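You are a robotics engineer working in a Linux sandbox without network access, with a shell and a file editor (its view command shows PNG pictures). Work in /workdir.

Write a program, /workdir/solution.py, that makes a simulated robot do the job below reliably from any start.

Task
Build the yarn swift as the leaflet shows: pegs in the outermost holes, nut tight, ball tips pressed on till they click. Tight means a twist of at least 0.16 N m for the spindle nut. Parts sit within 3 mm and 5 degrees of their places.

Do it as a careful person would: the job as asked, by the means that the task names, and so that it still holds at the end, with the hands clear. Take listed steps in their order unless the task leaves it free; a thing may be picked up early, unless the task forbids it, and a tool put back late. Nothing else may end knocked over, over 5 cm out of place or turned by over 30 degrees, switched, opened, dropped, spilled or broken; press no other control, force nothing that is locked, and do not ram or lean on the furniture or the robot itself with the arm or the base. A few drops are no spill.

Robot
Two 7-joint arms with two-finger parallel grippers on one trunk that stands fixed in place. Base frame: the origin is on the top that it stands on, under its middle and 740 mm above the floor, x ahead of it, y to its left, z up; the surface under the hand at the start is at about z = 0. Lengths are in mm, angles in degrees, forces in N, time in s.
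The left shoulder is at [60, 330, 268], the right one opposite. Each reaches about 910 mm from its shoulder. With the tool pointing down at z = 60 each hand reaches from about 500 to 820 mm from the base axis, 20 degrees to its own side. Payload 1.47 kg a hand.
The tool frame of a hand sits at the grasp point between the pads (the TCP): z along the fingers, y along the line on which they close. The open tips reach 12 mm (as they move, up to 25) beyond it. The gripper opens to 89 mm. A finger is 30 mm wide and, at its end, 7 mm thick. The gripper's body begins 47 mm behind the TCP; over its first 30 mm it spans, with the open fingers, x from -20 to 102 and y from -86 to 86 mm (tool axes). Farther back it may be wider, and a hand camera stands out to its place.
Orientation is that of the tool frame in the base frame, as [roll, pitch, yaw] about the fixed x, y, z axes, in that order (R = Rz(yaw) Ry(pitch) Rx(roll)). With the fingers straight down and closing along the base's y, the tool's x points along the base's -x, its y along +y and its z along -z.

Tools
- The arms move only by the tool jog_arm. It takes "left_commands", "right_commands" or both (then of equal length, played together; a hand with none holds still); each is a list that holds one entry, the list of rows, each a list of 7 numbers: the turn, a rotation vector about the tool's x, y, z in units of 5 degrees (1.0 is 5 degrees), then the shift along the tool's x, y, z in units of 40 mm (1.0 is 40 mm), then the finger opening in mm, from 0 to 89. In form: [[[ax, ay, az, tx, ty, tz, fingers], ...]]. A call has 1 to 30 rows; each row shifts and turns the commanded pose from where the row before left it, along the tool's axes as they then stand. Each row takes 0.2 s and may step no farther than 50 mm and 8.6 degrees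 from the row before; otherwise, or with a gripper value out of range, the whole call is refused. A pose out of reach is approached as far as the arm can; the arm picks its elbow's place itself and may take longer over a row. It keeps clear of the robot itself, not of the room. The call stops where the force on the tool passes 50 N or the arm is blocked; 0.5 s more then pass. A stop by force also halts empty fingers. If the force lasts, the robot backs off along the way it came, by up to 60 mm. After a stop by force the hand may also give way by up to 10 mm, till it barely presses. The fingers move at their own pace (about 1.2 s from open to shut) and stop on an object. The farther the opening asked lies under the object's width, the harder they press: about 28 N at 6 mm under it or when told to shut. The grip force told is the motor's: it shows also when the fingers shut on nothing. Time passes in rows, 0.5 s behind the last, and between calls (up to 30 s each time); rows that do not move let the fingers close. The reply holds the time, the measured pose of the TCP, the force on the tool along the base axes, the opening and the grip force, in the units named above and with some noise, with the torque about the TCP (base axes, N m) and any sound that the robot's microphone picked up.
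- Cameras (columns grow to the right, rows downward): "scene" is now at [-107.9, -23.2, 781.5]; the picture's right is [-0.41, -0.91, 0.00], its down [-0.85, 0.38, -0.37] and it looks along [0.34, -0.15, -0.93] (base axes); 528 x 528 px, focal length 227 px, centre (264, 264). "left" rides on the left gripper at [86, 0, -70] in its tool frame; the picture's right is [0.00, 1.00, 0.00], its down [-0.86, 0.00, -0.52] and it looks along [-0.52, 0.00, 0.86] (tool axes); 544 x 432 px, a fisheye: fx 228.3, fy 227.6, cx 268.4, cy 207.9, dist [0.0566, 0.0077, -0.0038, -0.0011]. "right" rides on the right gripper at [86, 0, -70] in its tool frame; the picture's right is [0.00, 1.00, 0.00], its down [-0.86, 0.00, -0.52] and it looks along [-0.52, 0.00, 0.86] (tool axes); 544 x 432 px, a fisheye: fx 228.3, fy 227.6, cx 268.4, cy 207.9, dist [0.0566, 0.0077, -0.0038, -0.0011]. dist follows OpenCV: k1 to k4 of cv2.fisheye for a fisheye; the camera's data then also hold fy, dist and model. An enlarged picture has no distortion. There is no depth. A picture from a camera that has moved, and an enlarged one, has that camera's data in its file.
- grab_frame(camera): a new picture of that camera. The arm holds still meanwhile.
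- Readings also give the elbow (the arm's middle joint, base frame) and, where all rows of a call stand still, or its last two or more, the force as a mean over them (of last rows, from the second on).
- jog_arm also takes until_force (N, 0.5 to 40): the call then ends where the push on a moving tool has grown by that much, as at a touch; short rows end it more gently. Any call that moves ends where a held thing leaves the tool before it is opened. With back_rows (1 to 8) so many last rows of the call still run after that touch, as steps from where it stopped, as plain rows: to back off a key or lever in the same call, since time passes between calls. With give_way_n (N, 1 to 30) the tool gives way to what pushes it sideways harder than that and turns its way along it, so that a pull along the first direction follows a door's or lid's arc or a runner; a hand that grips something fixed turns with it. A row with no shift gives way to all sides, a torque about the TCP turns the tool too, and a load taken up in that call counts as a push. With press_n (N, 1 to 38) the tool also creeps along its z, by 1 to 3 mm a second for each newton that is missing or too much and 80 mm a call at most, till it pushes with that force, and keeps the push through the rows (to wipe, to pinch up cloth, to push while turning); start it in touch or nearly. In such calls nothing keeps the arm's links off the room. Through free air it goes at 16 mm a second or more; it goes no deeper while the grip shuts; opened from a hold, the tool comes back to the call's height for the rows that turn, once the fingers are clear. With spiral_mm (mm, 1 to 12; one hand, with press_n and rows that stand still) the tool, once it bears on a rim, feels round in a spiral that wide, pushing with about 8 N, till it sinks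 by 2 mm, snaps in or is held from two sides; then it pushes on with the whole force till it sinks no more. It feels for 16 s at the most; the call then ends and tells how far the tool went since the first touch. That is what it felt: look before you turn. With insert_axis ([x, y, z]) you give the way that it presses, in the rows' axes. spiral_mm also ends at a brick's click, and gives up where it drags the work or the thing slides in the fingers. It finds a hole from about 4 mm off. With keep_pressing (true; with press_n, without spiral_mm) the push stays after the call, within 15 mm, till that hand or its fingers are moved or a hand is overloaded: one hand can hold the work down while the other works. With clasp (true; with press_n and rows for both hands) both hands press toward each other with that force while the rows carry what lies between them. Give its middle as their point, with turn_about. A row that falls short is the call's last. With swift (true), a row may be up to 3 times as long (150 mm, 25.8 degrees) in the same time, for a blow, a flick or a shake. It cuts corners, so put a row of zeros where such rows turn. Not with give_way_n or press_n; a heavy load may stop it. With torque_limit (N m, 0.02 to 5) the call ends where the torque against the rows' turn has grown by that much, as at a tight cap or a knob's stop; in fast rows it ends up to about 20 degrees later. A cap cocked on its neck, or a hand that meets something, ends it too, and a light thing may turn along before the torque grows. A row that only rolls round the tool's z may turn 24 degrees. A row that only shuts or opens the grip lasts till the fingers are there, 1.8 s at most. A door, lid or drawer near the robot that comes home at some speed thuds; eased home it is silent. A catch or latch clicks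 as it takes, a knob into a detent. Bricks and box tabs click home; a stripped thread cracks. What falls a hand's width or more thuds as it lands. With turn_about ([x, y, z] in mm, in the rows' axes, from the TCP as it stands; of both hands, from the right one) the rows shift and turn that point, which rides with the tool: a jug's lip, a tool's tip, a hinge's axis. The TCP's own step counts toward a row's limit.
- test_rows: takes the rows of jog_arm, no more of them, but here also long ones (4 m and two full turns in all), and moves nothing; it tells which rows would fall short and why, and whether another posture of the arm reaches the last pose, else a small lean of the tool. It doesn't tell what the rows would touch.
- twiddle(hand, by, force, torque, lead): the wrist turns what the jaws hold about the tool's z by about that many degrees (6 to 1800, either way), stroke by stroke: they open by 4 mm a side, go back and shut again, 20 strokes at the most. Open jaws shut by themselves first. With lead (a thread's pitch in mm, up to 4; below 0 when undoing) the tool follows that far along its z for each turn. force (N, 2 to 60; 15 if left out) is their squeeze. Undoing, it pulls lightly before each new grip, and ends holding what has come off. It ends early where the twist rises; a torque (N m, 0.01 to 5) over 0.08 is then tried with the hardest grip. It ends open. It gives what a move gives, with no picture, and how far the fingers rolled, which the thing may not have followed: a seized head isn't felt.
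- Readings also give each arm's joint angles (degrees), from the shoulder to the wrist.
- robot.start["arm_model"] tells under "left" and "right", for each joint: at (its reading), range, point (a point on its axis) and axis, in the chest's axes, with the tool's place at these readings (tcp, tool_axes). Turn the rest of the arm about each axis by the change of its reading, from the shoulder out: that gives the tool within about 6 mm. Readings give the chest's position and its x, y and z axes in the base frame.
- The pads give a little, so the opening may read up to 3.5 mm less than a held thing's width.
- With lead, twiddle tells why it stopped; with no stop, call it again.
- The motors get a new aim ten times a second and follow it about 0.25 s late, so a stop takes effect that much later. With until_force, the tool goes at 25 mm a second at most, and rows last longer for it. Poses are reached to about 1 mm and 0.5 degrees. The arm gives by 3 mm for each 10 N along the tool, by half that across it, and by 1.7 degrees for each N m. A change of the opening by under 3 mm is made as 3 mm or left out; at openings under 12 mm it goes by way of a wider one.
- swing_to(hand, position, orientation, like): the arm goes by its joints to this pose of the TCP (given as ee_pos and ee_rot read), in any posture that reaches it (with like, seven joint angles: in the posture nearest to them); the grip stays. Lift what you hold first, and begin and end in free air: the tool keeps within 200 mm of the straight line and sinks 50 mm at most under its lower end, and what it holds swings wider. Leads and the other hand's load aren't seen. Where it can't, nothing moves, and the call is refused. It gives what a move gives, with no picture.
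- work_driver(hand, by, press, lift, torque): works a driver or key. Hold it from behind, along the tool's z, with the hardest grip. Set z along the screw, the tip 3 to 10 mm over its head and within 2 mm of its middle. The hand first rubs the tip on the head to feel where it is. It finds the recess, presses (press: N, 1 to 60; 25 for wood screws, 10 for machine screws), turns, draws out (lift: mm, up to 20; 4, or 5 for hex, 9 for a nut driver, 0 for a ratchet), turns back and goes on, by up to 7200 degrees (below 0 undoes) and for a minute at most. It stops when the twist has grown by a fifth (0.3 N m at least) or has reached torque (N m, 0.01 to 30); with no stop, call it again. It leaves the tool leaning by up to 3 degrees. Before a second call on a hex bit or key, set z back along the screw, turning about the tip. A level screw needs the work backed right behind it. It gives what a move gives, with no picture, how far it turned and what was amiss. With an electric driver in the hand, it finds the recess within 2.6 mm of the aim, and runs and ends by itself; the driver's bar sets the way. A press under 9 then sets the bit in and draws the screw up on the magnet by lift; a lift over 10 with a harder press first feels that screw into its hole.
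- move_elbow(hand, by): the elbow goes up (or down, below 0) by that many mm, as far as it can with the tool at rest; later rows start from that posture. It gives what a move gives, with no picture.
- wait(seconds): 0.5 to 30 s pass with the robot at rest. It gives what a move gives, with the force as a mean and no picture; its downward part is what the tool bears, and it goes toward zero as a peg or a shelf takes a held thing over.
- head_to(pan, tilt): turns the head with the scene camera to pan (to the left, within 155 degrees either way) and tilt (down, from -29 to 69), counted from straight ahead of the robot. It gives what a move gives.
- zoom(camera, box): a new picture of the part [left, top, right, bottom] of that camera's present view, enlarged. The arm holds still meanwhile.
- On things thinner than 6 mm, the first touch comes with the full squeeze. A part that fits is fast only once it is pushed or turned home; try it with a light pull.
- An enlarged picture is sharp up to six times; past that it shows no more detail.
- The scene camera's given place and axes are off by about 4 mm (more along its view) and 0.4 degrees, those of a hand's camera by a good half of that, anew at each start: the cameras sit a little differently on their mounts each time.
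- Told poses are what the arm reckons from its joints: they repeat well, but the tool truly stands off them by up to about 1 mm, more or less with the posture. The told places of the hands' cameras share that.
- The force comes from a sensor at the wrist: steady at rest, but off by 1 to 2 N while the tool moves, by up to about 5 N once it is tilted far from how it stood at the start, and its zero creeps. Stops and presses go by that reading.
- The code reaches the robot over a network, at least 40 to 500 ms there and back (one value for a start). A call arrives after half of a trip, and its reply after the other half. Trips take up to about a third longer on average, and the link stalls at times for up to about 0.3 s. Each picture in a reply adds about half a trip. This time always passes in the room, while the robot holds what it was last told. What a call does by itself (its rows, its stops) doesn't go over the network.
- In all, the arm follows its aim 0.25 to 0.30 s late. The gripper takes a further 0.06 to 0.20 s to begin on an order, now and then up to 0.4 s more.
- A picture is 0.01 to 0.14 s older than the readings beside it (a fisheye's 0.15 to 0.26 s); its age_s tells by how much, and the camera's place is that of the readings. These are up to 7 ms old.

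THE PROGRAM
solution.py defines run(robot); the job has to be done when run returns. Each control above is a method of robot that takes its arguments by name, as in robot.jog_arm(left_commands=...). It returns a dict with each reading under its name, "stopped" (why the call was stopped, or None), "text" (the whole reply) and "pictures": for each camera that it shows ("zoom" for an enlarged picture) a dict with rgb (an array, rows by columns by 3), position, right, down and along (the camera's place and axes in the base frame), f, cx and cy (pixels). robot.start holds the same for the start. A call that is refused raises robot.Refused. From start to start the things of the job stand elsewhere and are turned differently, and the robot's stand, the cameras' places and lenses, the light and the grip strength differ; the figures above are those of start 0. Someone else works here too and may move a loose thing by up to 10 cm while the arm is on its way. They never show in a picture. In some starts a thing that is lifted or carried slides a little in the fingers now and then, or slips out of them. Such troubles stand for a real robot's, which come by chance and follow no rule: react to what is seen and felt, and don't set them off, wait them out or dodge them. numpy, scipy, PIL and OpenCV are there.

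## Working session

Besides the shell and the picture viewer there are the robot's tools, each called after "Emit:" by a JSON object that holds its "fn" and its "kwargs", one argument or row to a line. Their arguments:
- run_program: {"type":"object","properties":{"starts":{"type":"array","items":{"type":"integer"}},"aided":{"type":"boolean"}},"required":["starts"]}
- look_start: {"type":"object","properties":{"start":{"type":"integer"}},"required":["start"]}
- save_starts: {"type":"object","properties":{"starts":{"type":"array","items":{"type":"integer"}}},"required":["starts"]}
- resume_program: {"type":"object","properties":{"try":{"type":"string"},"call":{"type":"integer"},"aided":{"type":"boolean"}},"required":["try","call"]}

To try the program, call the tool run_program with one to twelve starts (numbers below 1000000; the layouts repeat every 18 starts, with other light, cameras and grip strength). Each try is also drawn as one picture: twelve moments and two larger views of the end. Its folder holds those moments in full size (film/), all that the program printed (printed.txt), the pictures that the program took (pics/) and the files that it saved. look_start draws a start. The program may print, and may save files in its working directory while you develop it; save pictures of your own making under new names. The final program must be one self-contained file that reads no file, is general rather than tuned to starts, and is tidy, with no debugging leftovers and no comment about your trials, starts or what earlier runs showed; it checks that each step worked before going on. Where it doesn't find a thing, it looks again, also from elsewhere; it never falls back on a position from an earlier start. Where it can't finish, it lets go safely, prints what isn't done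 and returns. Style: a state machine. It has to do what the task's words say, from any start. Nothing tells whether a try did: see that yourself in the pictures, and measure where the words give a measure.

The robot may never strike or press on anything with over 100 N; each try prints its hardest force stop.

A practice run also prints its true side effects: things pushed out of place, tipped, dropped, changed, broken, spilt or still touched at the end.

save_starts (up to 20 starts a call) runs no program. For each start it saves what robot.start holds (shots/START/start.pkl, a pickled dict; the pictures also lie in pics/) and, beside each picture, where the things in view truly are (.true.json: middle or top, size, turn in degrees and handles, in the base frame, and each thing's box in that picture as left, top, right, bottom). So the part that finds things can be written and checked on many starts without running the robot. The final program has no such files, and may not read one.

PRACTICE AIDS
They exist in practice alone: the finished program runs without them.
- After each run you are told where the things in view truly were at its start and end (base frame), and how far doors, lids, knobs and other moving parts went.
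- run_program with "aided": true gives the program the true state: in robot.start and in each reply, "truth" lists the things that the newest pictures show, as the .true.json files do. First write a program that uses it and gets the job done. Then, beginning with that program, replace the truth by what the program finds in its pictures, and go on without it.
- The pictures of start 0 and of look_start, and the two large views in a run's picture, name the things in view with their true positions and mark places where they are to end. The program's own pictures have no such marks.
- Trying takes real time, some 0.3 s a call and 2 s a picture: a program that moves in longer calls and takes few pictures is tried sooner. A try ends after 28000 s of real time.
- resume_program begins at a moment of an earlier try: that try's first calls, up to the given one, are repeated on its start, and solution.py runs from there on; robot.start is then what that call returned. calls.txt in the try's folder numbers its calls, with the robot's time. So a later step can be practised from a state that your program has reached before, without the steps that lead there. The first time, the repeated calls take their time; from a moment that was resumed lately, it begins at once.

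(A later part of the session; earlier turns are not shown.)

```bash
cd /workdir; cat src/00_head.py src/10_parts.py src/20_vision.py
```

```text
"""Builds the yarn swift as its leaflet shows.

Lengths are in mm, angles in degrees, forces in N. A pose is a 4 x 4 matrix. A part's own frame
lies in the middle of its underside (a peg's under its collar), z up and x along a bar.
"""
import math
from collections import namedtuple
from contextlib import suppress
from copy import copy
from itertools import islice, product

import cv2
import numpy as np
from scipy.optimize import least_squares
from scipy.sparse.csgraph import dijkstra
from scipy.spatial.transform import Rotation as Rot


class Trouble(Exception):
    """A step did not go as it should."""


# ---------------------------------------------------------------- geometry

UP = np.array([0., 0., 1.])


def norm(v):
    return np.linalg.norm(v, axis=-1)


def dot(a, b):
    return np.sum(a * b, -1)


def unit(v):
    return v / np.maximum(norm(v), 1e-9)[..., None]


def wrap(deg, period=360.):
    return (deg + period / 2) % period - period / 2


def lattice(*ranges):
    """A row for each combination of the values."""
    return np.stack(np.meshgrid(*ranges), -1).reshape(-1, len(ranges))


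def flat(deg):
    """Level unit vector(s) at a heading."""
    a = np.radians(deg)
    return np.stack([np.cos(a), np.sin(a), np.zeros_like(a)], -1)


def heading_of(v):
    return np.degrees(np.arctan2(v[..., 1], v[..., 0]))


def frame(place=(0, 0, 0), axes=np.eye(3)):
    place, axes = np.asarray(place, float), np.asarray(axes, float)
    pose = np.zeros(np.broadcast_shapes(place.shape[:-1], axes.shape[:-2]) + (4, 4))
    pose[..., :3, :3], pose[..., :3, 3], pose[..., 3, 3] = axes, place, 1
    return pose


def upright(place, yaw=0.):
    ahead = flat(np.asarray(yaw, float))
    return frame(place, np.stack([ahead, np.cross(UP, ahead), UP + 0 * ahead], -1))


def downward(place, heading, lean=0.):
    """Tool pose: fingers down, the camera toward heading, the wrist leaning that way by lean."""
    heading, lean = np.broadcast_arrays(np.asarray(heading, float), np.radians(lean))
    ahead, c, s = flat(heading), np.cos(lean)[..., None], np.sin(lean)[..., None]
    return frame(place, np.stack([ahead * c - UP * s, flat(heading - 90), -UP * c - ahead * s], -1))


def nudge(six):
    """Pose from a shift and a rotation vector."""
    return frame(six[:3], Rot.from_rotvec(six[3:], degrees=True).as_matrix())


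def shifted(pose, by):
    return frame(pose[..., :3, 3] + by, pose[..., :3, :3])


def raised(pose, by):
    return shifted(pose, UP * by)


def carry(pose, points):
    return np.asarray(points, float) @ pose[:3, :3].T + pose[:3, 3]


def place_of(pose):
    return pose[..., :3, 3]


def yaw_of(pose):
    return heading_of(pose[..., :3, 0])


def tilt_of(pose):
    return math.degrees(math.acos(np.clip(pose[2, 2], -1, 1)))


def turn_between(a, b):
    return Rot.from_matrix(a[:3, :3].T @ b[:3, :3]).as_rotvec(degrees=True)


def between(a, b, share):
    turn = Rot.from_rotvec(turn_between(a, b) * share, degrees=True).as_matrix()
    return frame(place_of(a) + (place_of(b) - place_of(a)) * share, a[:3, :3] @ turn)


inv = np.linalg.inv


# ---------------------------------------------------------------- shapes of the parts

def ring(centre, radius):
    rim = flat(np.linspace(0, 360, int(np.clip(5 * radius, 24, 64)), endpoint=False))
    return np.asarray(centre, float) + radius * rim, np.cross(UP, rim)


def stretch(a, b, spacing=3.):
    a, b = np.asarray(a, float), np.asarray(b, float)
    count = max(2, int(norm(b - a) / spacing))
    shares = (np.arange(count)[:, None] + .5) / count
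    return a + shares * (b - a), np.tile(unit(b - a), (count, 1))


class Drum(namedtuple('Drum', 'z0 r0 z1 r1 rims', defaults=('both',))):
    """A round solid about z; rims names the ends that show as edges."""

    def edges(self, eye):
        found = [ring((0, 0, z), r) for z, r, end in ((self.z0, self.r0, 'bottom'), (self.z1, self.r1, 'top'))
                 if self.rims in ('both', end)]
        grazing = (self.r0 + (self.r1 - self.r0) * (eye[2] - self.z0) / (self.z1 - self.z0)) / max(norm(eye[:2]), 1e-6)
        if abs(grazing) < .9 and self.z1 - self.z0 > 4:
            for side in flat(heading_of(eye) + np.array([1, -1]) * math.degrees(math.acos(grazing))):
                found.append(stretch(side * self.r0 + UP * self.z0, side * self.r1 + UP * self.z1, 2.))
        return found

    def holds(self, p):
        radius = np.interp(p[..., 2], (self.z0, self.z1), (self.r0, self.r1))
        return (p[..., 2] > self.z0) & (p[..., 2] < self.z1) & (norm(p[..., :2]) < radius - .05)


class Globe(namedtuple('Globe', 'z radius')):
    """A ball, cut off at z = 0."""

    def edges(self, eye):
        view = eye - UP * self.z
        near = self.radius / norm(view)
        across = unit(np.cross(view, [.01, 1, 0]))
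        axes = np.stack([across, np.cross(unit(view), across), unit(view)])
        points, tangents = ring((0, 0, self.radius * near), self.radius * math.sqrt(1 - near ** 2))
        points = points @ axes + UP * self.z
        return [(points[points[:, 2] > 0], (tangents @ axes)[points[:, 2] > 0])]

    def holds(self, p):
        return (p[..., 2] > 0) & (norm(p - UP * self.z) < self.radius - .3)


class Block(namedtuple('Block', 'x0 x1 width z0 z1')):
    """A stretch of a bar."""

    def edges(self, eye):
        half = self.width / 2
        found = [stretch((self.x0, y, z), (self.x1, y, z)) for y in (-half, half) for z in (self.z0, self.z1)]
        return found + [stretch((x, -half, self.z1), (x, half, self.z1), 1.5) for x in (self.x0, self.x1)]

    def holds(self, p):
        return ((p[..., 0] > self.x0) & (p[..., 0] < self.x1) & (abs(p[..., 1]) < self.width / 2)
                & (p[..., 2] > self.z0) & (p[..., 2] < self.z1))


class Bore(namedtuple('Bore', 'x z radius')):
    """The mouth of a hole."""

    def edges(self, eye):
        return [ring((self.x, 0, self.z), self.radius)]

    def holds(self, p):
        return np.zeros(p.shape[:-1], bool)


class Notch(namedtuple('Notch', 'x width z')):
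    """Two edges across a bar, x from its middle."""

    def edges(self, eye):
        half = self.width / 2 - 3
        return [stretch((x, -half, self.z), (x, half, self.z), 1.5) for x in (-self.x, self.x)]

    def holds(self, p):
        return np.zeros(p.shape[:-1], bool)


def bar(length, width, height, notch_up, holes=()):
    """A bar with chamfered edges; its middle hole comes last."""
    end, face, notch, mouth = length / 2, width - .4, width / 2 + .3, width / 2 + 1.8
    holes = [Bore(side * x, height, 5.15) for x in holes for side in (-1, 1)]
    if not notch_up:
        return [Block(-end, end, face, 0, height), *holes, Bore(0, height, 5.15)]
    return [Block(-end, -mouth, face, 0, height), Block(mouth, end, face, 0, height), Notch(notch, width, height - 1.5),
            Block(-notch, notch, face, 0, height / 2), *holes, Bore(0, height / 2, 5.15)]


def bored(height, side, face, hole):
    """The top of a turned part: its chamfer and its countersunk hole."""
    return [Drum(height - 1, side, height, face, 'top'), Bore(0, height, hole + 1), Bore(0, height - 1, hole)]


SPINDLE_TOP = 115.
SPINDLE = [Drum(95, 4.09, SPINDLE_TOP - 1.5, 4.09, 'none'), Drum(SPINDLE_TOP - 1.5, 4.09, SPINDLE_TOP, 3.05, 'top')]
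PEG_TOP, PEG_SHOULDER, PEG_STEM = 99.5, 89.5, 16.
STUD = [Drum(PEG_SHOULDER, 3.85, PEG_TOP - 1.6, 3.85, 'none'), Drum(PEG_TOP - 1.6, 3.85, PEG_TOP, 2.85, 'top')]
PEG_HOLES = (120., 160., 200.)
PEG_RADIUS = PEG_HOLES[-1]
RACK_PLACES = (-84., -28., 28., 84.)

# The room that a thing takes: length, width, lowest and highest z. A round thing has no length.
Kind = namedtuple('Kind', 'patch length width bottom top solids')
KINDS = {
    'base': Kind('foot', 300, 40, 0, 22, [*bar(300, 40, 22, True)[:-1], Drum(22, 4.09, 95, 4.09, 'none'), *SPINDLE]),
    'foot': Kind('foot', 300, 40, 0, 22, bar(300, 40, 22, False)),
    'lower arm': Kind('arm', 440, 34, 0, 18, bar(440, 34, 18, True, PEG_HOLES)),
    'upper arm': Kind('arm', 440, 34, 0, 18, bar(440, 34, 18, False, PEG_HOLES)),
    'spacer': Kind('spacer', 0, 45, 0, 40, [Drum(0, 22, 12, 22, 'bottom'), Drum(12, 22, 39, 17.1, 'none'),
                                            Bore(0, 0, 5.5), *bored(39.6, 17.1, 16.2, 4.5)]),
    'washer': Kind('washer', 0, 32, 0, 8, [Drum(0, 16, 6.6, 16, 'bottom'), *bored(7.6, 16, 15.55, 4.45)]),
    'nut': Kind('nut', 0, 29, 0, 14, [Drum(0, 9, 4, 9), Drum(4, 14.7, 13, 14.7, 'bottom'),
                                      Bore(0, 0, 5.3), *bored(14, 14.7, 14.2, 4.3)]),
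    'ball': Kind('ball', 0, 28, 0, 24, [Globe(10, 13.6), Drum(0, 9.8, 4, 12.2, 'bottom'),
                                        Bore(0, 0, 5.2), Bore(0, 1, 4.1)]),
    'peg': Kind('peg', 0, 14, -PEG_STEM, PEG_TOP, [Drum(-PEG_STEM, 4.8, 0, 4.8, 'none'), Drum(0, 14, 3.5, 14),
                                                   Drum(6, 6.85, PEG_SHOULDER, 6.85, 'top'), *STUD]),
    'rack': Kind('rack', 232, 50, 0, 22, None),
    'leaflet': Kind('leaflet', 430, 10, 0, 263, None),
}
KIT = ('lower arm', 'upper arm', 'base', 'foot', 'leaflet', 'rack', 'spacer', 'nut',
       *['washer'] * 2, *['ball'] * 4, *['peg'] * 4)
# Bars that look alike from afar; the first has its notch up.
TWINS = {'arm': ('lower arm', 'upper arm'), 'foot': ('base', 'foot')}
# The tilts at which a part can come to rest on the table.
RESTS = {'base': (0, 90), 'spacer': (0, 100, 180), 'nut': (0, 90, 180), 'ball': (0, 112, 145, 180), 'peg': (94.5,)}


def resting(name, tilt):
    """The pose of a part that rests on the table with its middle over the origin and its top tilted toward x."""
    kind = KINDS[name]
    if not tilt:
        return np.eye(4)
    pose = nudge([0, 0, 0, 0, tilt, 0]) @ upright(-UP * (kind.bottom + kind.top) / 2, 90 * bool(kind.length))
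    eye = carry(inv(pose), (0, 999, 0))
    points = np.vstack([edge for solid in kind.solids for edge, _ in solid.edges(eye)])
    return raised(pose, -carry(pose, points)[:, 2].min())


class Part:
    """A thing of the kit. pose is None while it is missing; misses are the places where it was sought in vain."""

    def __init__(self, name, pose=None):
        self.name, self.pose, self.fitted, self.misses = name, pose, False, []

    @property
    def kind(self):
        return KINDS[self.name]

    @property
    def fallen(self):
        return self.pose is not None and tilt_of(self.pose) > 45

    @property
    def rest(self):
        """The part's pose in a level frame under its middle."""
        return resting(self.name, tilt_of(self.pose) * self.fallen)

    @property
    def ground(self):
        """That level frame, on the table."""
        level = self.pose @ inv(self.rest)
        return upright(place_of(level) * [1, 1, 0], yaw_of(level))

    def lose(self):
        if self.pose is not None:
            self.misses.append(self.pose)
        self.pose, self.fitted = None, False

    def find(self, ground):
        """Notes where the part was sighted. The rack's ends look alike, so it has turned as little as it can."""
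        if self.name == 'rack' and self.misses:
            before = yaw_of(self.misses[-1])
            ground = upright(place_of(ground), before + wrap(yaw_of(ground) - before, 180))
        self.pose = ground @ resting(self.name, RESTS.get(self.name, (0,))[0])


# ---------------------------------------------------------------- pictures

# Colours as log(R/G), log(G/B) and log(G) against the table's: (middle, spread).
COLOURS = {
    'table': ((0, 0, -.1), (.09, .09, .7)),
    'white': ((.17, .2, .7), (.08, .09, .3)),
    'paper': ((.2, .27, .45), (.08, .1, .35)),
    'pine': ((.32, .48, .5), (.09, .14, .3)),
    'walnut': ((.42, .32, -.3), (.12, .11, .45)),
    'oak': ((.4, .52, -.15), (.1, .13, .4)),
    'cherry': ((.68, .52, -.4), (.13, .18, .5)),
    'red': ((1.08, .24, -.7), (.22, .14, .6)),
    'brass': ((.45, 1.15, -.1), (.17, .35, .6)),
}
TO_TONES = np.array([[1, 0, 0], [-1, 1, 1], [0, -1, 0]], np.float32)


def sample(image, pixels):
    """The image at pixel places of any shape; NaN outside of it."""
    spots = pixels.reshape(-1, pixels.shape[-2], 2).astype(np.float32)
    found = cv2.remap(image, spots, None, cv2.INTER_LINEAR, borderValue=(np.nan,) * 4)
    return found.reshape(pixels.shape[:-1] + image.shape[2:])


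class Picture:
    """A pinhole picture, its camera's told pose and the correction of that pose."""

    def __init__(self, data, mount=np.eye(4), gripper=None):
        self.gripper = gripper
        axes = np.stack([data['right'], data['down'], data['along']], 1)
        self.told = frame(data['position'], Rot.from_matrix(axes).as_matrix())
        self.pose = self.told @ mount
        self.focal, self.centre = data['f'], np.array([data['cx'], data['cy']]) - .5
        self.rgb = np.asarray(data['rgb'], np.float32)

    def project(self, points):
        local = (points - place_of(self.pose)) @ self.pose[:3, :3]
        return self.focal * local[..., :2] / np.maximum(local[..., 2:], 1e-3) + self.centre

    def scale(self, point):
        """Pixels per mm at a point."""
        return self.focal / ((point - place_of(self.pose)) @ self.pose[:3, 2])

    def hides(self, points):
        """Which points lie behind the fingers or the body of the camera's own gripper."""
        if self.gripper is None:
            return np.zeros(len(points), bool)
        tool, opening, reach = self.gripper
        points, eye = carry(inv(tool), points), carry(inv(tool), place_of(self.pose))
        x, y, z = np.moveaxis(eye + (points - eye)[:, None] * np.linspace(.3, 1, 60)[:, None], -1, 0)
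        out = abs(y) - opening / 2
        finger = (abs(x) < 16) & (z < reach + 1) & (out > -.5) & (out < np.interp(z, (-30, -5, reach), (45, 14, 9)))
        return np.any(finger | (x < 21) & (z < -45), 1)

    def tones(self, blur):
        return np.log(cv2.GaussianBlur(self.rgb, (0, 0), blur) + 6) @ TO_TONES

    def table_tone(self):
        """The tone of the blue table top, which serves as the white balance."""
        tones = self.tones(2)[::4, ::4].reshape(-1, 3)
        warmth = tones[:, 0] + tones[:, 1]
        return np.median(tones[warmth < np.percentile(warmth, 8) + .13], 0)

    def slopes(self, blur):
        """Structure tensor (xx, xy, yy) of the colour, with light and shade counting less."""
        image = np.log(cv2.GaussianBlur(self.rgb, (0, 0), blur) + 20) @ TO_TONES
        image *= np.float32([1, 1, .4]) * blur
        dy, dx = np.gradient(image, axis=(0, 1))
        return np.stack([(dx * dx).sum(2), (dx * dy).sum(2), (dy * dy).sum(2)], 2)


def likeness(tones, *colours):
    """How much each tone looks like one of the colours, from 0 to 1."""
    miss = np.min([np.sum(((tones - COLOURS[c][0]) / COLOURS[c][1]) ** 2, -1) for c in colours], 0)
    return np.nan_to_num(1 / (1 + (miss / 5) ** 3)).astype(np.float32)


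# ---------------------------------------------------------------- finding things from afar

# Seen from above at a height: a rectangle, or a disc (no width), of some colours on the table.
# A sighting's score is told as a share of the least that counts as clear.
Patch = namedtuple('Patch', 'colours height length width least')
PATCHES = {
    'foot': Patch(('walnut',), 18, 300, 40, .66),
    'arm': Patch(('pine',), 15, 440, 34, .6),
    'rack': Patch(('oak', 'cherry'), 20, 232, 50, .5),
    'leaflet': Patch(('paper',), 0, 420, 10, .6),
    'spacer': Patch(('cherry',), 20, 40, 0, .6),
    'washer': Patch(('white',), 6, 32, 0, .75),
    'nut': Patch(('brass',), 8, 26, 0, .55),
    'ball': Patch(('red',), 12, 26, 0, .4),
    'peg': Patch(('cherry',), 9, 108, 14, .6),
    'tipped base': Patch(('walnut',), 30, 300, 24, .66),
}
CELL, DIM = 2.5, .7
Sighting = namedtuple('Sighting', 'score pose')


def patch_points(kind):
    """Sample points inside a thing's patch and around it."""
    length, width = PATCHES[kind].length, PATCHES[kind].width
    if not width:
        rim = flat(np.arange(0, 360, 22.5))[:, :2]
        return (np.vstack([rim * length * .27, rim * length * .38]),
                np.vstack([rim * (length * .62 + 4), rim * (length * .62 + 8)]))
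    along = np.linspace(4 - length / 2, length / 2 - 4, 16)
    ends = [(s * (length / 2 + gap), 0) for s in (1, -1) for gap in (6, 9, 12, 16)]
    if kind == 'leaflet':
        return np.array([(x, 5) for x in along]), np.array([(x, -9) for x in along] + ends)
    inside = [(x, s * (width / 2 - 5)) for x in along for s in (1, -1)]
    return np.array(inside), np.array([(x, s * (width / 2 + 9)) for x in along for s in (1, -1)] + ends)


def sight(picture, kind):
    """The likely places of a kind of thing in a picture from high up."""
    colours, height, length, width, least = PATCHES[kind]
    eye = place_of(picture.pose)
    corner = np.array([-300., eye[1] - 700])
    cells = np.stack(np.meshgrid(np.arange(450), np.arange(560), indexing='ij'), -1)
    ground = np.dstack([corner + CELL * cells, np.full(cells.shape[:2], height)])
    tones = sample(picture.tones(.8), picture.project(ground)) - picture.table_tone()
    own = likeness(tones, *colours)
    around = likeness(tones, 'table', *(('cherry',) if kind == 'rack' else ()))
    inside, outside = patch_points(kind)

    def rate(spots, yaws):
        turns = upright((0, 0, 0), yaws)[:, :2, :2] / CELL
        means = [np.nan_to_num(sample(image, (spots[:, None] + points @ turns.transpose(0, 2, 1))[..., ::-1])).mean(1)
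                 for image, points in ((own, inside), (around, outside))]
        return means[0] * means[1]

    step, span = 2 if width else 1, int(((width or length) * 1.2 + 24) / CELL)
    likely = (cv2.blur(own, (5, 5)) > .25) & (cv2.blur(around, (span, span)) > .1)
    seeds = np.argwhere(likely[::step, ::step])[:30000] * step
    if not len(seeds):
        return []
    yaws = [0] if not width else np.arange(-140, -39, 3) if kind == 'leaflet' else np.arange(0, 180, 3)
    scores = np.array([rate(seeds, np.full(len(seeds), yaw)) for yaw in yaws])
    best, found = scores.max(0), []
    fine = lattice(*[np.linspace(-3, 3, 13)] * 2, np.linspace(-3, 3, 13) if width else [0])
    while len(found) < 30 and best.max() > .15:
        i = best.argmax()
        trials = fine + [*seeds[i], yaws[scores[:, i].argmax()]]
        rates = rate(trials[:, :2], trials[:, 2])
        x, y, yaw = trials[rates >= rates.max() * .97].mean(0)
        pose = upright([*(corner + CELL * np.array([x, y])), 0], yaw)
        found.append(Sighting(float(rates.max()) / least, pose))
        local = abs((seeds - [x, y]) * CELL @ pose[:2, :2])
        best[(local[:, 0] < length * .7) & (local[:, 1] < (width or length) * .7)] = 0
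    return [s for s in found if s.score > DIM]


def table_sides(pictures):
    """The y of the table's right and left edge, as far as the pictures show it."""
    ys = np.arange(-1300., 1300, 10)
    ground = np.stack(np.meshgrid(np.arange(0., 700, 10), ys, [0.]), -1)[:, :, 0]
    blue = np.max([likeness(sample(p.tones(.8), p.project(ground)) - p.table_tone(), 'table') for p in pictures], 0)
    rows = ys[np.sum(blue > .6, 1) >= 8]
    if not len(rows):
        raise Trouble('the table is not in view')
    return rows.min(), rows.max()


# ---------------------------------------------------------------- measuring from near by

def outline(solids, pose, eye):
    """Points on the edges that an eye sees of a body, and their directions, in its own frame."""
    eye = carry(inv(pose), eye)
    points, tangents = (np.vstack(v) for v in zip(*(e for s in solids for e in s.edges(eye))))
    rays = points[:, None] + unit(eye - points)[:, None] * np.geomspace(1.2, 110, 22)[:, None]
    seen = ~np.any([s.holds(rays).any(1) for s in solids], 0)
    return points[seen], tangents[seen]


def edge_strength(slopes, pixels, normals):
    xx, xy, yy = np.moveaxis(sample(slopes, pixels), -1, 0)
    u, v = normals[..., 0], normals[..., 1]
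    across = np.maximum(xx * u * u + 2 * xy * u * v + yy * v * v, 0)
    return np.sqrt(across) - np.sqrt(np.maximum(xx + yy - across, 0))


class Trace:
    """A body's outline in one picture, and the picture's edges next to it."""
    MARGIN = 6

    def __init__(self, picture, solids, pose):
        self.picture = picture
        points, tangents = outline(solids, pose, place_of(picture.pose))
        pixels = picture.project(carry(pose, points))
        inside = np.all((pixels > self.MARGIN) & (pixels < len(picture.rgb) - self.MARGIN), 1)
        inside &= ~picture.hides(carry(pose, points))
        self.points, self.pixels = points[inside], pixels[inside]
        ahead = picture.project(carry(pose, self.points + .1 * tangents[inside])) - self.pixels
        self.normals = unit(ahead[:, ::-1] * [1, -1])
        self.scale = picture.scale(carry(pose, self.points))

    def snap(self, slopes, span):
        """Takes for each point the strongest edge within span mm across the outline."""
        offsets = np.linspace(-span, span, 33)
        steps = self.normals[:, None] * (self.scale[:, None] * offsets)[..., None]
        strength = np.nan_to_num(edge_strength(slopes, self.pixels[:, None] + steps, self.normals[:, None]))
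        peaks = np.zeros_like(strength)
        middle = strength[:, 1:-1]
        peaks[:, 1:-1] = middle * ((middle >= strength[:, 2:]) & (middle >= strength[:, :-2]))
        rows, best = np.arange(len(peaks)), (peaks * (1 - .6 * (offsets / span) ** 2)).argmax(1)
        self.edges = self.pixels + steps[rows, best]
        self.weights = np.clip(peaks[rows, best] / .02 - .2, 0, 1)

    def misses(self, pose):
        pixels = self.picture.project(carry(pose, self.points))
        return np.sum((pixels - self.edges) * self.normals, 1) / self.scale


Fit = namedtuple('Fit', 'pose support traces')
CLEAR, SEEN, FAINT = .62, .45, .3


def fit(pictures, solids, guess, spread, search, about=np.eye(4)):
    """Lays a body's outline on the edges in the pictures.

    spread tells how far the pose may be off, as shift and turn of a frame about that rides on the body.
    The shifts up to search (by axis) are tried out first. support is the share of the outline found.
    """
    spread, six = np.array(spread, float), np.zeros(6)
    free = spread > 0
    traces = [Trace(p, solids, guess) for p in pictures]
    if min(len(t.points) for t in traces) < 12:
        return Fit(guess, 0., traces)
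    step = max(.5, max(search) / 20)
    grid = lattice(*[np.arange(-(s // step), s // step + 1) * step for s in search])
    score = 0
    for t in traces:
        few = slice(None, None, 1 + len(t.points) // 250)
        pixels = t.picture.project(carry(guess, t.points[few] + grid[:, None] @ about[:3, :3].T))
        blur = max(1.2, .8 * step * np.median(t.scale))
        strength = np.nan_to_num(edge_strength(t.picture.slopes(blur), pixels, t.normals[few]))
        score = score + (strength / (abs(strength) + .04)).mean(1)
    six[:3] = grid[np.argmax(score)]
    slopes = [p.slopes(1.5) for p in pictures]

    def pose_at(values):
        six[free] = values
        return guess @ about @ nudge(six) @ inv(about)

    def residuals(values):
        pose = pose_at(values)
        return np.concatenate([t.weights * t.misses(pose) for t in traces] + [.25 * values / spread[free]])

    pose = guess @ about @ nudge(six) @ inv(about)
    for span in (2.5, 1.6, 1., .7):
        traces = [Trace(p, solids, pose) for p in pictures]
        if min(len(t.points) for t in traces) < 12:
            return Fit(guess, 0., traces)
        for t, s in zip(traces, slopes):
            t.snap(s, span)
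        pose = pose_at(least_squares(residuals, six[free], loss='cauchy', f_scale=span / 4, max_nfev=12).x)
    support = min(np.mean(t.weights * (abs(t.misses(pose)) < .5)) for t in traces)
    return Fit(pose, float(support), traces)


def best_fit(fits):
    return max(fits, key=lambda f: f.support * len(f.traces[0].points))


def shows(picture, solids, pose):
    """The share of a body's outline that the picture shows at a pose."""
    trace = Trace(picture, solids, pose)
    if len(trace.points) < 12:
        return 0.
    trace.snap(picture.slopes(1.5), 1.5)
    return float(np.mean(trace.weights * (abs(trace.misses(pose)) < 1.2)))


def turn_of(picture, part):
    """How far a bar has turned about its middle, by up to an eighth of a round."""
    solids, slopes = part.kind.solids[:-1], picture.slopes(3)

    def score(trial):
        trace = Trace(picture, solids, trial)
        if len(trace.points) < 12:
            return -1
        strength = np.nan_to_num(edge_strength(slopes, trace.pixels[None], trace.normals))
        return np.mean(strength / (abs(strength) + .04))

    guess = max(part.pose @ upright((0, 0, 0), np.arange(-44, 44.1, .75)), key=score)
    found = fit([picture], solids, guess, (1, 1, 0, 0, 0, 2), (0, 0, 0))
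    return wrap(yaw_of(found.pose) - yaw_of(part.pose))


def fit_rest(picture, part):
    """The fit of that way to rest on the table which explains most of a part's edges."""
    ground, fits = part.ground, []
    for tilt in RESTS[part.name]:
        rest, turned = resting(part.name, tilt), bool(tilt % 180)
        spread = (8, 8, 0, 0, 0, 8 * bool(turned or part.kind.length))
        for yaw in range(0, 360, 360 if not turned else 90 if part.name in ('base', 'peg') else 15):
            guess = ground @ upright((0, 0, 0), yaw) @ rest
            fits.append(fit([picture], part.kind.solids, guess, spread, (15, 15, 0), inv(rest)))
    return max(fits, key=lambda f: len(f.traces[0].points) * (f.support - .5) + 4 * f.pose[2, 2] - 99 * (not f.support))


def fit_mount(pictures, solids, guess):
    """Corrects a camera's place on its hand from pictures of one body: the correction and the body's pose."""
    spread = np.array([2.5] * 3 + [.25] * 3 + [30, 30, .3, 5])
    values = np.zeros(10)

    def pose_at(v):
        for picture in pictures:
            picture.pose = picture.told @ nudge(v[:6])
        return guess @ upright(v[6:9], v[9])

    def residuals(v):
        pose = pose_at(v)
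        return np.concatenate([t.weights * t.misses(pose) for t in traces] + [.5 * v / spread])

    for search in (10, 2):
        pose = pose_at(values)
        fits = [fit([p], solids, pose, (5, 5, 1.5, 0, 0, 2), (search, search, 0)) for p in pictures]
        traces = [f.traces[0] for f in fits if f.support > .35]
        if len(traces) < 3:
            raise Trouble('the spindle is not seen well enough to check the camera')
        values = least_squares(residuals, values, loss='soft_l1', f_scale=.25, max_nfev=30).x
    return nudge(values[:6]), pose_at(values)
```

```bash
cd /workdir; cat src/30_arms.py src/40_room.py
```

```text
# ---------------------------------------------------------------- the arms

class Chain:
    """One arm's joints, built from the model that the robot gives."""

    def __init__(self, model, chest):
        self.at = np.array(model['at'])
        self.limits = np.array(model['range'])
        self.points = np.array(model['point']) + chest
        self.axes = unit(np.array(model['axis']))
        self.tcp = np.array(model['tcp']) + chest
        self.tool = Rot.from_matrix(np.array(model['tool_axes']).T).as_matrix()
        self.shoulder = self.points[0]
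        points, axes, tool = (v[0] for v in self.forward(np.zeros((1, 7))))
        self.signs = np.sign([axes[0, 2], axes[4, 2], axes[6, 2]])
        self.upper, self.fore = points[3] - points[1], points[4] - points[3]
        self.wrist = place_of(tool) - points[4]

    def forward(self, q):
        """Joint points, joint axes and tool poses for rows of joint angles."""
        turn, shift = np.tile(np.eye(3), (len(q), 1, 1)), np.zeros((len(q), 3))
        points, axes = [], []
        for j in range(7):
            points.append(turn @ self.points[j] + shift)
            axes.append(turn @ self.axes[j])
            step = Rot.from_rotvec(np.outer(q[:, j] - self.at[j], self.axes[j]), degrees=True)
            turn = turn @ step.as_matrix()
            shift = points[-1] - turn @ self.points[j]
        return np.stack(points, 1), np.stack(axes, 1), frame(turn @ self.tcp + shift, turn @ self.tool)

    def inverse(self, poses):
        """Joint angles with the elbow upright for tool poses, and which of them are in reach."""
        poses = np.reshape(poses, (-1, 4, 4))
        z = poses[:, :3, 2]
        upper, fore = norm(self.upper), norm(self.fore)
        hub = place_of(poses) - self.wrist[2] * z - self.shoulder
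        out = unit(hub * [1, 1, 0])
        side = unit(out - z * dot(out, z)[:, None])
        for _ in range(8):
            wrist = hub + self.wrist[0] * side
            ahead, span = np.sign(dot(wrist, out)), np.maximum(norm(wrist), 1.)
            azimuth = heading_of(wrist * ahead[:, None])
            rise = np.arctan2(norm(wrist[:, :2]) * ahead, wrist[:, 2])
            a, b = (np.arccos(np.clip((m * m + span ** 2 - n * n) / (2 * m * span), -1, 1))
                    for m, n in ((upper, fore), (fore, upper)))
            pitch = rise + b - math.atan2(self.fore[0], self.fore[2])
            axis = flat(azimuth) * np.sin(pitch)[:, None] + UP * np.cos(pitch)[:, None]
            normal = flat(azimuth + 90)
            hinge = np.cross(axis, z)
            hinge = unit(hinge * np.sign(dot(hinge, normal))[:, None] + 1e-3 * normal)
            before, side = side, unit(np.cross(z, hinge))

        def angle(start, end, about):
            return np.degrees(np.arctan2(dot(np.cross(start, end), about), dot(start, end)))

        shoulder = np.degrees(rise - a - math.atan2(self.upper[0], self.upper[2]))
        q = np.stack([azimuth * self.signs[0], shoulder, 0 * azimuth, np.degrees(pitch) - shoulder,
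                      angle(normal, hinge, axis) * self.signs[1], angle(axis, z, hinge),
                      angle(side, poses[:, :3, 0], z) * self.signs[2]], 1)
        ok = (span < upper + fore - 12) & (span > 90) & (norm(side - before) < .01)
        ok &= np.all((q > self.limits[:, 0] + 4) & (q < self.limits[:, 1] - 4), 1)
        return q, ok


SHUT_TIP = 24.3


def tip_reach(opening):
    """How far the fingertips stand beyond the TCP."""
    return float(np.interp(opening, (22, 32, 45, 60, 75, 89), (25, 24.7, 23.5, 20.9, 17, 12)))


class Fingers(namedtuple('Fingers', 'opening')):
    """The edges of the fingertips that a hand's camera sees, in the tool's frame."""
    LINES = np.array([((-13, .5, 0), (13, .5, 0)), ((-15, .25, -3), (-15, .25, -30)),
                      ((15, 2.5, -1.2), (15, 6.5, -1.2)), ((15, 7.2, -1), (15, 7.2, -9))])

    def edges(self, eye):
        lines = self.LINES + (0, self.opening / 2, tip_reach(self.opening))
        return [stretch(a, b, norm(b - a) / 12.5) for side in (1, -1) for a, b in lines * (1, side, 1)]

    def holds(self, p):
        return np.zeros(p.shape[:-1], bool)


class Hand:
    """An arm with its gripper and camera. aim is the pose that the motors were last given."""

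    def __init__(self, robot, name, readings):
        self.robot, self.name, self.readings = robot, name, readings
        self.chain = Chain(robot.start['arm_model'][name], np.array(robot.start['chest position']))
        lens = robot.start['pictures'][name]
        self.eye = inv(self.pose) @ Picture(lens).told
        self.lens = np.array([[lens['f'], 0, lens['cx']], [0, lens['fy'], lens['cy']], [0, 0, 1]])
        self.distortion, self.picture_size = np.array(lens['dist'], float), lens['rgb'].shape[1::-1]
        self.mount = np.eye(4)
        self.aim, self.opening, self.trail = self.pose, min(self.width, 89.), []
        self.load, self.load_pose, self.load_width, self.clicked = None, None, 0., False

    def reading(self, what):
        return np.array(self.readings[f'{self.name}_{what}'], float)

    @property
    def pose(self):
        return frame(self.reading('ee_pos'), Rot.from_euler('xyz', self.reading('ee_rot'), degrees=True).as_matrix())

    @property
    def joints(self):
        return self.reading('joint angles')

    @property
    def width(self):
        return float(self.reading('width'))

    @property
    def thrust(self):
        """How hard the hand presses down."""
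        return float(self.reading('contact_force')[2])

    @property
    def holding(self):
        return self.load is not None and abs(self.width - self.load_width) < 5 and self.reading('finger_force') > 10

    def take(self, part, load_pose):
        self.load, self.load_pose, self.load_width = part, load_pose, self.width

    def call(self, control, **arguments):
        try:
            reply = getattr(self.robot, control)(**arguments)
        except self.robot.Refused as refusal:
            raise Trouble(f'{control} was refused: {refusal}') from refusal
        self.readings.update({key: value for key, value in reply.items() if key != 'pictures'})
        heard = reply['text'].partition('heard:')[2]
        self.clicked |= 'snap' in heard or 'click' in heard
        return reply

    def jog(self, poses, **options):
        """One row to each of the poses. Tells why the call stopped early, if it did."""
        rows = [[*(turn_between(a, b) / 5), *(place_of(inv(a) @ b) / 40), self.opening]
                for a, b in zip([self.aim, *poses], poses)]
        stopped = self.call('jog_arm', **{f'{self.name}_commands': [np.array(rows).tolist()]}, **options)['stopped']
        if 'press_n' in options:
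            self.aim = self.pose
        elif stopped:
            way = unit(place_of(poses[-1]) - place_of(self.aim))
            self.aim = shifted(self.aim, way * dot(way, place_of(self.pose) - place_of(self.aim)))
        else:
            self.aim = poses[-1]
        if norm(place_of(self.aim) - place_of(self.pose)) > 8 + .6 * norm(self.reading('contact_force')):
            self.aim = self.pose
            return stopped or 'fell short'
        return stopped

    def glide(self, goal, step=30., **options):
        """Moves in a straight line, by step mm a row. Tells why it stopped early, if it did."""
        count = math.ceil(max(norm(place_of(goal) - place_of(self.aim)) / step,
                              norm(turn_between(self.aim, goal)) / min(step / 2, 7), 1e-3))
        poses = [between(self.aim, goal, (k + 1) / count) for k in range(count)]
        for first in range(0, count, 30):
            stopped = self.jog(poses[first:first + 30], **options)
            if stopped:
                return stopped
        return None

    def move(self, goal, step=30., **options):
        stopped = self.glide(goal, step, **options)
        if stopped:
            raise Trouble(f'the {self.name} hand was stopped: {stopped}')

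    def home_in(self, goal, tolerance=.35):
        """Comes down on a pose, again and again with the miss taken out, as the joints have play."""
        aim = goal
        for _ in range(3):
            self.move(raised(aim, 8))
            self.jog([raised(aim, 4), aim])
            miss = place_of(goal) - place_of(self.pose)
            if norm(miss[:2]) < tolerance:
                break
            aim = shifted(aim, .7 * miss)

    def swing(self, goal, joints):
        """Goes by the joints to a pose. Where the robot won't swing, the tool is led along the same way."""
        angles = Rot.from_matrix(goal[:3, :3]).as_euler('xyz', degrees=True)
        try:
            stopped = self.call('swing_to', hand=self.name, position=place_of(goal).tolist(),
                                orientation=angles.tolist(), like=joints.tolist())['stopped']
        except Trouble:
            way = np.linspace(self.joints, joints, 2 + int(abs(joints - self.joints).max() / 10))
            for pose in [*self.chain.forward(way)[2][1:-1], goal]:
                self.move(pose)
            return
        self.aim = self.pose if stopped else goal
        if stopped:
            raise Trouble(f'the {self.name} arm was stopped: {stopped}')

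    def set_fingers(self, opening):
        self.opening = float(np.clip(opening, 0, 89))
        for _ in range(3):
            before = self.width
            self.jog([self.aim] * 2)
            if abs(self.width - self.opening) < 2 or abs(self.width - before) < .5 or self.reading('finger_force') > 15:
                break

    def look(self, point, radius):
        """An enlarged picture of what lies within radius of a point."""
        local = carry(inv(self.pose @ self.eye), point)
        middle = cv2.fisheye.distortPoints(local[None, None, :2] / max(local[2], 1.), self.lens, self.distortion)[0, 0]
        half = int(np.clip(self.lens[0, 0] * radius / norm(local), 36, 140))
        corner = np.clip(middle - half, 0, np.array(self.picture_size) - 2 * half).astype(int)
        return self.zoom([*corner.tolist(), *(corner + 2 * half).tolist()])

    def zoom(self, box):
        data = self.call('zoom', camera=self.name, box=box)['pictures']['zoom']
        return Picture(data, self.mount, (self.pose, self.width, tip_reach(self.width)))

    def check_camera(self):
        """Corrects the camera's place on the hand by where it sees the open fingertips."""
        picture = self.look(carry(self.pose, UP * 8), self.width / 2 + 22)
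        picture.gripper = None
        found = fit([picture], [Fingers(self.width)], self.pose, (5, 5, 5, 0, 0, 0), (6, 6, 10),
                    frame(axes=self.eye[:3, :3]))
        if found.support > SEEN:
            self.mount = inv(picture.told) @ self.pose @ inv(found.pose) @ picture.pose


def tipping(hub, point, angle):
    """How the cross moves when it tips on its spindle, down on the side of a point."""
    out = unit((point - hub) * [1, 1, 0])
    return frame(hub + 10 * out) @ nudge([0, 0, 0, *(np.cross(UP, out) * angle)]) @ frame(-hub - 10 * out)


class Push:
    """A push at the end of an arm. The cross tips on its spindle under it, so the hand follows that arc.

    seat is the tool's pose with the part home and the cross level; height tells how far the part is from home.
    """
    PLAY, SLACK, GIVE = 4.3, .7, .11

    def __init__(self, hand, hub, seat, height):
        self.hand, self.hub, self.seat = hand, hub, seat
        self.rest, self.lead = hand.thrust, UP * height
        self.follow([self.tipped(shifted(seat, self.lead), angle) for angle in np.linspace(0, self.PLAY, 10)])

    def tipped(self, pose, angle):
        return tipping(self.hub, place_of(self.seat), angle) @ pose

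    def follow(self, poses):
        stopped = self.hand.jog(poses)
        if stopped:
            raise Trouble(f'the push was stopped: {stopped}')
        self.force = self.hand.thrust - self.rest
        self.angle = self.PLAY + self.SLACK + self.GIVE * self.force
        *self.drift, self.height = place_of(self.tipped(self.hand.pose, -self.angle)) - place_of(self.seat)

    def press(self, force, lowest):
        """Goes deeper till the part clicks, the force is reached or the height is down to lowest."""
        while not self.hand.clicked and self.force < force and self.height > lowest:
            by = np.clip(.6 * (force - self.force), 1, 2.5)
            self.lead = self.lead - [*(.4 * np.array(self.drift)), by]
            self.follow([self.tipped(shifted(self.seat, self.lead + UP * left), self.angle) for left in (by / 2, 0)])

    def rock(self, radius):
        """Circles about the line of the push, to free a held part that has caught on an edge."""
        leads = [*(self.lead + radius * flat(np.arange(0, 361, 45))), self.lead]
        self.follow([self.tipped(shifted(self.seat, lead), self.angle) for lead in leads])

    def roll(self, lean):
        """Leans the shut fingertips all round about a ball's middle, which rights one that sits askew."""
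        middle = frame(UP * (SHUT_TIP + KINDS['ball'].width / 2))
        turns = lean * np.r_[.5, np.ones(13), .5, 0][:, None] * flat(np.arange(16) * 30.)
        self.follow([self.hand.aim @ middle @ nudge([0, 0, 0, *turn]) @ inv(middle) for turn in turns])

    def ease_off(self):
        """Takes the force off and lets the cross come back level."""
        slack, shares = UP * self.height, np.linspace(1, 0, 12)
        leads = slack + np.outer(np.maximum(2 * shares - 1, 0), self.lead - slack)
        self.hand.jog([self.tipped(shifted(self.seat, lead), self.angle * s) for lead, s in zip(leads, shares)])


# ---------------------------------------------------------------- keeping clear of things

# A box about a pose; radius rounds its upright edges outward and pad all of them.
Obstacle = namedtuple('Obstacle', 'pose half radius pad', defaults=(0., 0.))
TABLE_FAR, WALL_GAP = 750., 85.
# Nearer than this to the other arm, or to a shoulder's column, the robot may refuse a move.
ARM_GAP, COLUMN_GAP = 64., 16.
LEAFLET_SLANT, LEAFLET_LEAN = 305., 30.


def post(x, y, radius, bottom, top):
    return Obstacle(frame((x, y, (bottom + top) / 2)), (0, 0, (top - bottom) / 2), radius)


MAST = [post(0, 0, 52, 0, 98), Obstacle(nudge([-72, 0, 450, 0, -4.6, 0]), (0, 0, 380), 34.)]


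def obstacles_of(name, pose):
    kind = KINDS[name]
    if name == 'leaflet':
        sheet = pose @ nudge([0, 0, 0, -LEAFLET_LEAN, 0, 0]) @ frame((0, 0, LEAFLET_SLANT / 2))
        return [Obstacle(sheet, (kind.length / 2, 2, LEAFLET_SLANT / 2)),
                Obstacle(pose @ frame((0, 230, kind.top / 2)), (kind.length / 2, 80, kind.top / 2))]
    middle, half = pose @ frame((0, 0, (kind.bottom + kind.top) / 2)), (kind.top - kind.bottom) / 2
    if not kind.length:
        return [Obstacle(middle, (0, 0, half), kind.width / 2)]
    found = [Obstacle(middle, (kind.length / 2, kind.width / 2, half))]
    if name == 'base':
        found.append(Obstacle(pose @ frame((0, 0, SPINDLE_TOP / 2)), (0, 0, SPINDLE_TOP / 2), 4.))
    return found


def gaps(obstacles, balls):
    """The least distance between the obstacles and each row of balls (x, y, z, radius)."""
    centres = balls[..., :3].reshape(-1, 3).T
    least = np.full(centres.shape[1], 999.)
    for o in obstacles:
        x, y, z = abs(o.pose[:3, :3].T @ (centres - place_of(o.pose)[:, None])) - np.reshape(o.half, (3, 1))
        side = np.sqrt(np.maximum(x, 0) ** 2 + np.maximum(y, 0) ** 2) + np.minimum(np.maximum(x, y), 0) - o.radius
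        gap = np.sqrt(np.maximum(side, 0) ** 2 + np.maximum(z, 0) ** 2) + np.minimum(np.maximum(side, z), 0)
        least = np.minimum(least, gap - o.pad)
    return (least.reshape(balls.shape[:-1]) - balls[..., 3]).min(-1)


def placed(poses, balls):
    """Balls given in a frame, at each of that frame's poses."""
    centres = balls[:, :3] @ np.swapaxes(poses[..., :3, :3], -1, -2) + place_of(poses)[..., None, :]
    return np.concatenate([centres, np.broadcast_to(balls[:, 3:], centres.shape[:-1] + (1,))], -1)


def part_balls(name):
    kind = KINDS[name]
    if kind.length:
        end = (kind.length - kind.width) / 2 + 4
        return np.array([(x, 0, kind.top / 2, kind.width / 2) for x in np.linspace(-end, end, int(end / 10))])
    heights = np.arange(kind.bottom + 7, kind.top, 14) if name == 'peg' else [kind.top / 2]
    return np.array([(0, 0, z, kind.width / 2) for z in heights])


def gripper_balls(opening):
    pad, tip, knuckle = opening / 2, tip_reach(opening), 33 + .43 * opening
    half = [(x, pad + 3.5, tip - 4, 4) for x in (-11, 0, 11)]
    half += [(x, pad + 6, tip - back, 6.5) for x in (-9, 9) for back in (15, 27)]
    half += [(0, pad + 16, -14, 15), (0, knuckle, -34, 16), (0, 28, -64, 20), (0, 16, -112, 34), (-34, 8, -92, 20)]
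    middle = [(0, 0, -66, 19), (50, 0, -80, 18), (86, 0, -72, 20), (0, 0, -160, 44)]
    return np.array(half + [(x, -y, z, r) for x, y, z, r in half] + middle)


def arm_balls(chain, q):
    """Balls along the upper arm and along the rest of the arm, and the tool's poses."""
    points, axes, tool = chain.forward(q)
    shoulder, top, elbow, wrist, hub = (points[:, j] for j in (1, 2, 3, 4, 6))
    fore = unit(axes[:, 4] * np.sign(dot(axes[:, 4], wrist - elbow))[:, None])

    def stack(*balls):
        return np.stack([np.c_[centre, np.full(len(q), radius)] for centre, radius in balls], 1)

    upper = stack((shoulder, 68), *((shoulder + (top - shoulder) * share, 62) for share in (.25, .5, .75)))
    rest = stack((elbow, 80), *((wrist - fore * back, 56) for back in (280, 210, 140, 70)), (wrist, 60),
                 (hub, 44), (hub - tool[:, :3, 2] * 50, 48), (hub - tool[:, :3, 2] * 97, 56))
    return upper, rest, tool


def shortest_way(chain, nodes, clearance, margin):
    """The joint angles on the way from the first node to the second; near these two it may pass closer than margin."""
    allowed = np.minimum(clearance(nodes) - 3, margin)
    cost = norm((nodes[:, None] - nodes) * [1, 1, 1, .7, .3, .3, .3]) + 25
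    clear = set()
    while True:
        before = dijkstra(cost, indices=0, return_predecessors=True)[1]
        if before[1] < 0:
            return None
        path = [1]
        while path[0]:
            path.insert(0, before[path[0]])
        for a, b in set(zip(path, path[1:])) - clear:
            line = np.linspace(nodes[a], nodes[b], 6 + int(abs(nodes[b] - nodes[a]).max() / 2))
            gone = np.r_[0, np.cumsum(norm(np.diff(place_of(chain.forward(line)[2]), axis=0)))] * margin / 250
            needed = np.minimum(allowed[a] + gone, allowed[b] + gone[-1] - gone)
            if np.any(clearance(line) < np.minimum(needed, margin)):
                cost[a, b] = cost[b, a] = 0
                break
            clear.add((a, b))
        else:
            return nodes[path[1:]]


class Room:
    """What stands where, and ways for the arms between it."""
    MARGIN = 25.

    def __init__(self, hands, table_sides):
        self.hands, self.table_sides, self.leeway = hands, table_sides, 0.
        self.parts = [Part(name) for name in KIT]

    def named(self, *names):
        return [part for part in self.parts if part.name in names]

    def missing(self):
        return [part for part in self.parts if part.pose is None]

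    def shapes(self, parts):
        return [o for part in parts if part.pose is not None for o in obstacles_of(part.name, part.pose)]

    def take_stock(self, pictures):
        """Looks for the missing parts in pictures from high up.

        Where these show the whole table, dim signs count for a part that was seen before.
        """
        seen, robot = {}, MAST + self.columns()
        for part in self.missing():
            if part in self.racked():
                continue
            patches = [part.kind.patch] + ['tipped base'] * bool(part.name == 'base' and part.misses)
            if patches[0] not in seen:
                seen[patches[0]] = [(s, place_of(picture.pose)) for picture, patch in product(pictures, patches)
                                    for s in sight(picture, patch)]
            taken = robot + self.shapes(other for other in self.parts if other not in self.racked())
            tall = robot + self.shapes(other for other in self.parts if other.name == 'leaflet'
                                       or other.kind.patch == patches[0] and (other.fitted or other.name == 'peg'))
            free = [s._replace(score=s.score - .12 * sum(norm(place_of(s.pose - miss)) < 15 for miss in part.misses))
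                    for s, eye in seen[patches[0]] if gaps(taken, np.array([[*place_of(s.pose)[:2], 3, 6]])) > 0
                    and gaps(tall, np.linspace([*place_of(s.pose), 6], [*eye, 6], 60)) > 0]
            best = max(free, key=lambda s: s.score, default=None)
            if best and best.score > (DIM if part.misses and len(pictures) > 1 else 1):
                part.find(best.pose)
                self.fill_rack()

    def racked(self):
        """The pegs that have not left the rack."""
        return [peg for peg in self.named('peg') if not (peg.fitted or peg.misses)]

    def fill_rack(self):
        rack, = self.named('rack')
        for peg, x in zip(self.named('peg'), RACK_PLACES):
            if rack.pose is not None and peg in self.racked():
                peg.pose = rack.pose @ frame((x, 0, rack.kind.top))

    def on_table(self, balls):
        x, y = balls[..., 0], balls[..., 1]
        return np.all((x > 0) & (y > self.table_sides[0]) & (y < self.table_sides[1]), -1)

    def walls(self):
        return [Obstacle(frame((0, self.table_sides[0] - WALL_GAP - 500, 0)), (2000, 500, 2000)),
                Obstacle(frame((TABLE_FAR + WALL_GAP + 500, 0, 0)), (500, 2000, 2000))]

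    def columns(self):
        return [post(*hand.chain.shoulder[:2], 64, 0, 290) for hand in self.hands]

    def obstacles(self, hand, without=()):
        """Everything that a hand's arm has to keep clear of, but the table."""
        found = self.walls() + MAST + [column._replace(pad=COLUMN_GAP - self.leeway) for column in self.columns()]
        for other in self.hands:
            if other is not hand:
                upper, rest, tool = arm_balls(other.chain, other.joints[None])
                balls = np.vstack([upper[0], rest[0], placed(tool[0], gripper_balls(other.opening)[-8:])])
                found += [Obstacle(frame(ball[:3]), (0, 0, 0), 0., ball[3] + ARM_GAP - self.leeway) for ball in balls]
        return found + self.shapes(part for part in self.parts if part is not hand.load and part not in without)

    def clearance(self, hand, q, obstacles, tool_balls):
        """How far the arm, with these balls at its tool, keeps from the obstacles and from itself."""
        upper, rest, tool = arm_balls(hand.chain, q)
        carried = placed(tool, tool_balls)
        apart = norm(carried[:, :, None, :3] - upper[:, None, :, :3]) - carried[:, :, None, 3] - upper[:, None, :, 3]
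        return np.minimum.reduce([gaps(obstacles, np.hstack([rest, carried])), apart.min((1, 2)),
                                  gaps(self.walls(), upper) + self.MARGIN])

    def route(self, hand, start, goal, obstacles, tool_balls):
        """Joint angles to swing through, one after the other, from start to goal; or None."""
        obstacles = obstacles + [Obstacle(frame((0, 0, -500)), (2000, 2000, 500))]
        ends = hand.chain.forward(np.stack([start, goal]))[2]
        vias = [raised(end, by) for end in ends for by in (40, 90, 150, 220)]
        vias += [shifted(end, (by, 0, by / 2)) for end in ends for by in (70, 150)]
        vias += [raised(end @ frame(UP * ahead), by) for end in ends if end[2, 2] > -.95
                 for ahead, by in ((60, 70), (-50, 15), (-120, 40))]
        foot = hand.chain.shoulder * [1, 1, 0]
        for share in (0, .5, 1):
            pose = hand.chain.forward((start + (goal - start) * share)[None])[2][0]
            out = unit(place_of(pose) * [1, 1, 0] - foot)
            vias += [frame(foot + out * radius + UP * z, pose[:3, :3])
                     for radius in (240, 340, 440) for z in (200, 290, 380)]
        q, ok = hand.chain.inverse(np.array(vias))
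        q = np.vstack([q[ok], *hand.trail])

        def clearance(joints):
            return self.clearance(hand, joints, obstacles, tool_balls)

        for margin in (self.MARGIN, self.MARGIN / 3):
            path = shortest_way(hand.chain, np.vstack([start, goal, q[clearance(q) > margin]]), clearance, margin)
            if path is not None:
                return path
        return None

    def travel(self, hand, goal):
        """Swings a hand, with what it holds, to a pose in free air."""
        q, ok = hand.chain.inverse(goal)
        obstacles, balls = self.obstacles(hand), gripper_balls(hand.width)
        free = ok[0] and self.clearance(hand, q, obstacles, balls)[0] > -5
        if hand.load:
            balls = np.vstack([balls, placed(hand.load_pose, part_balls(hand.load.name))])
        path = self.route(hand, hand.joints, q[0], obstacles, balls) if free else None
        if path is None:
            raise Trouble(f'the {hand.name} hand has no free way to {place_of(goal).round()}')
        stops, hand.trail = [], [hand.joints, *path]
        for a, b in zip(hand.trail, path):
            count = 1 + int(abs(b - a)[0] / 75)
            stops += [a + (b - a) * (k + 1) / count for k in range(count)]
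        for joints in stops[:-1]:
            hand.swing(hand.chain.forward(joints[None])[2][0], joints)
        hand.swing(goal, stops[-1])
```

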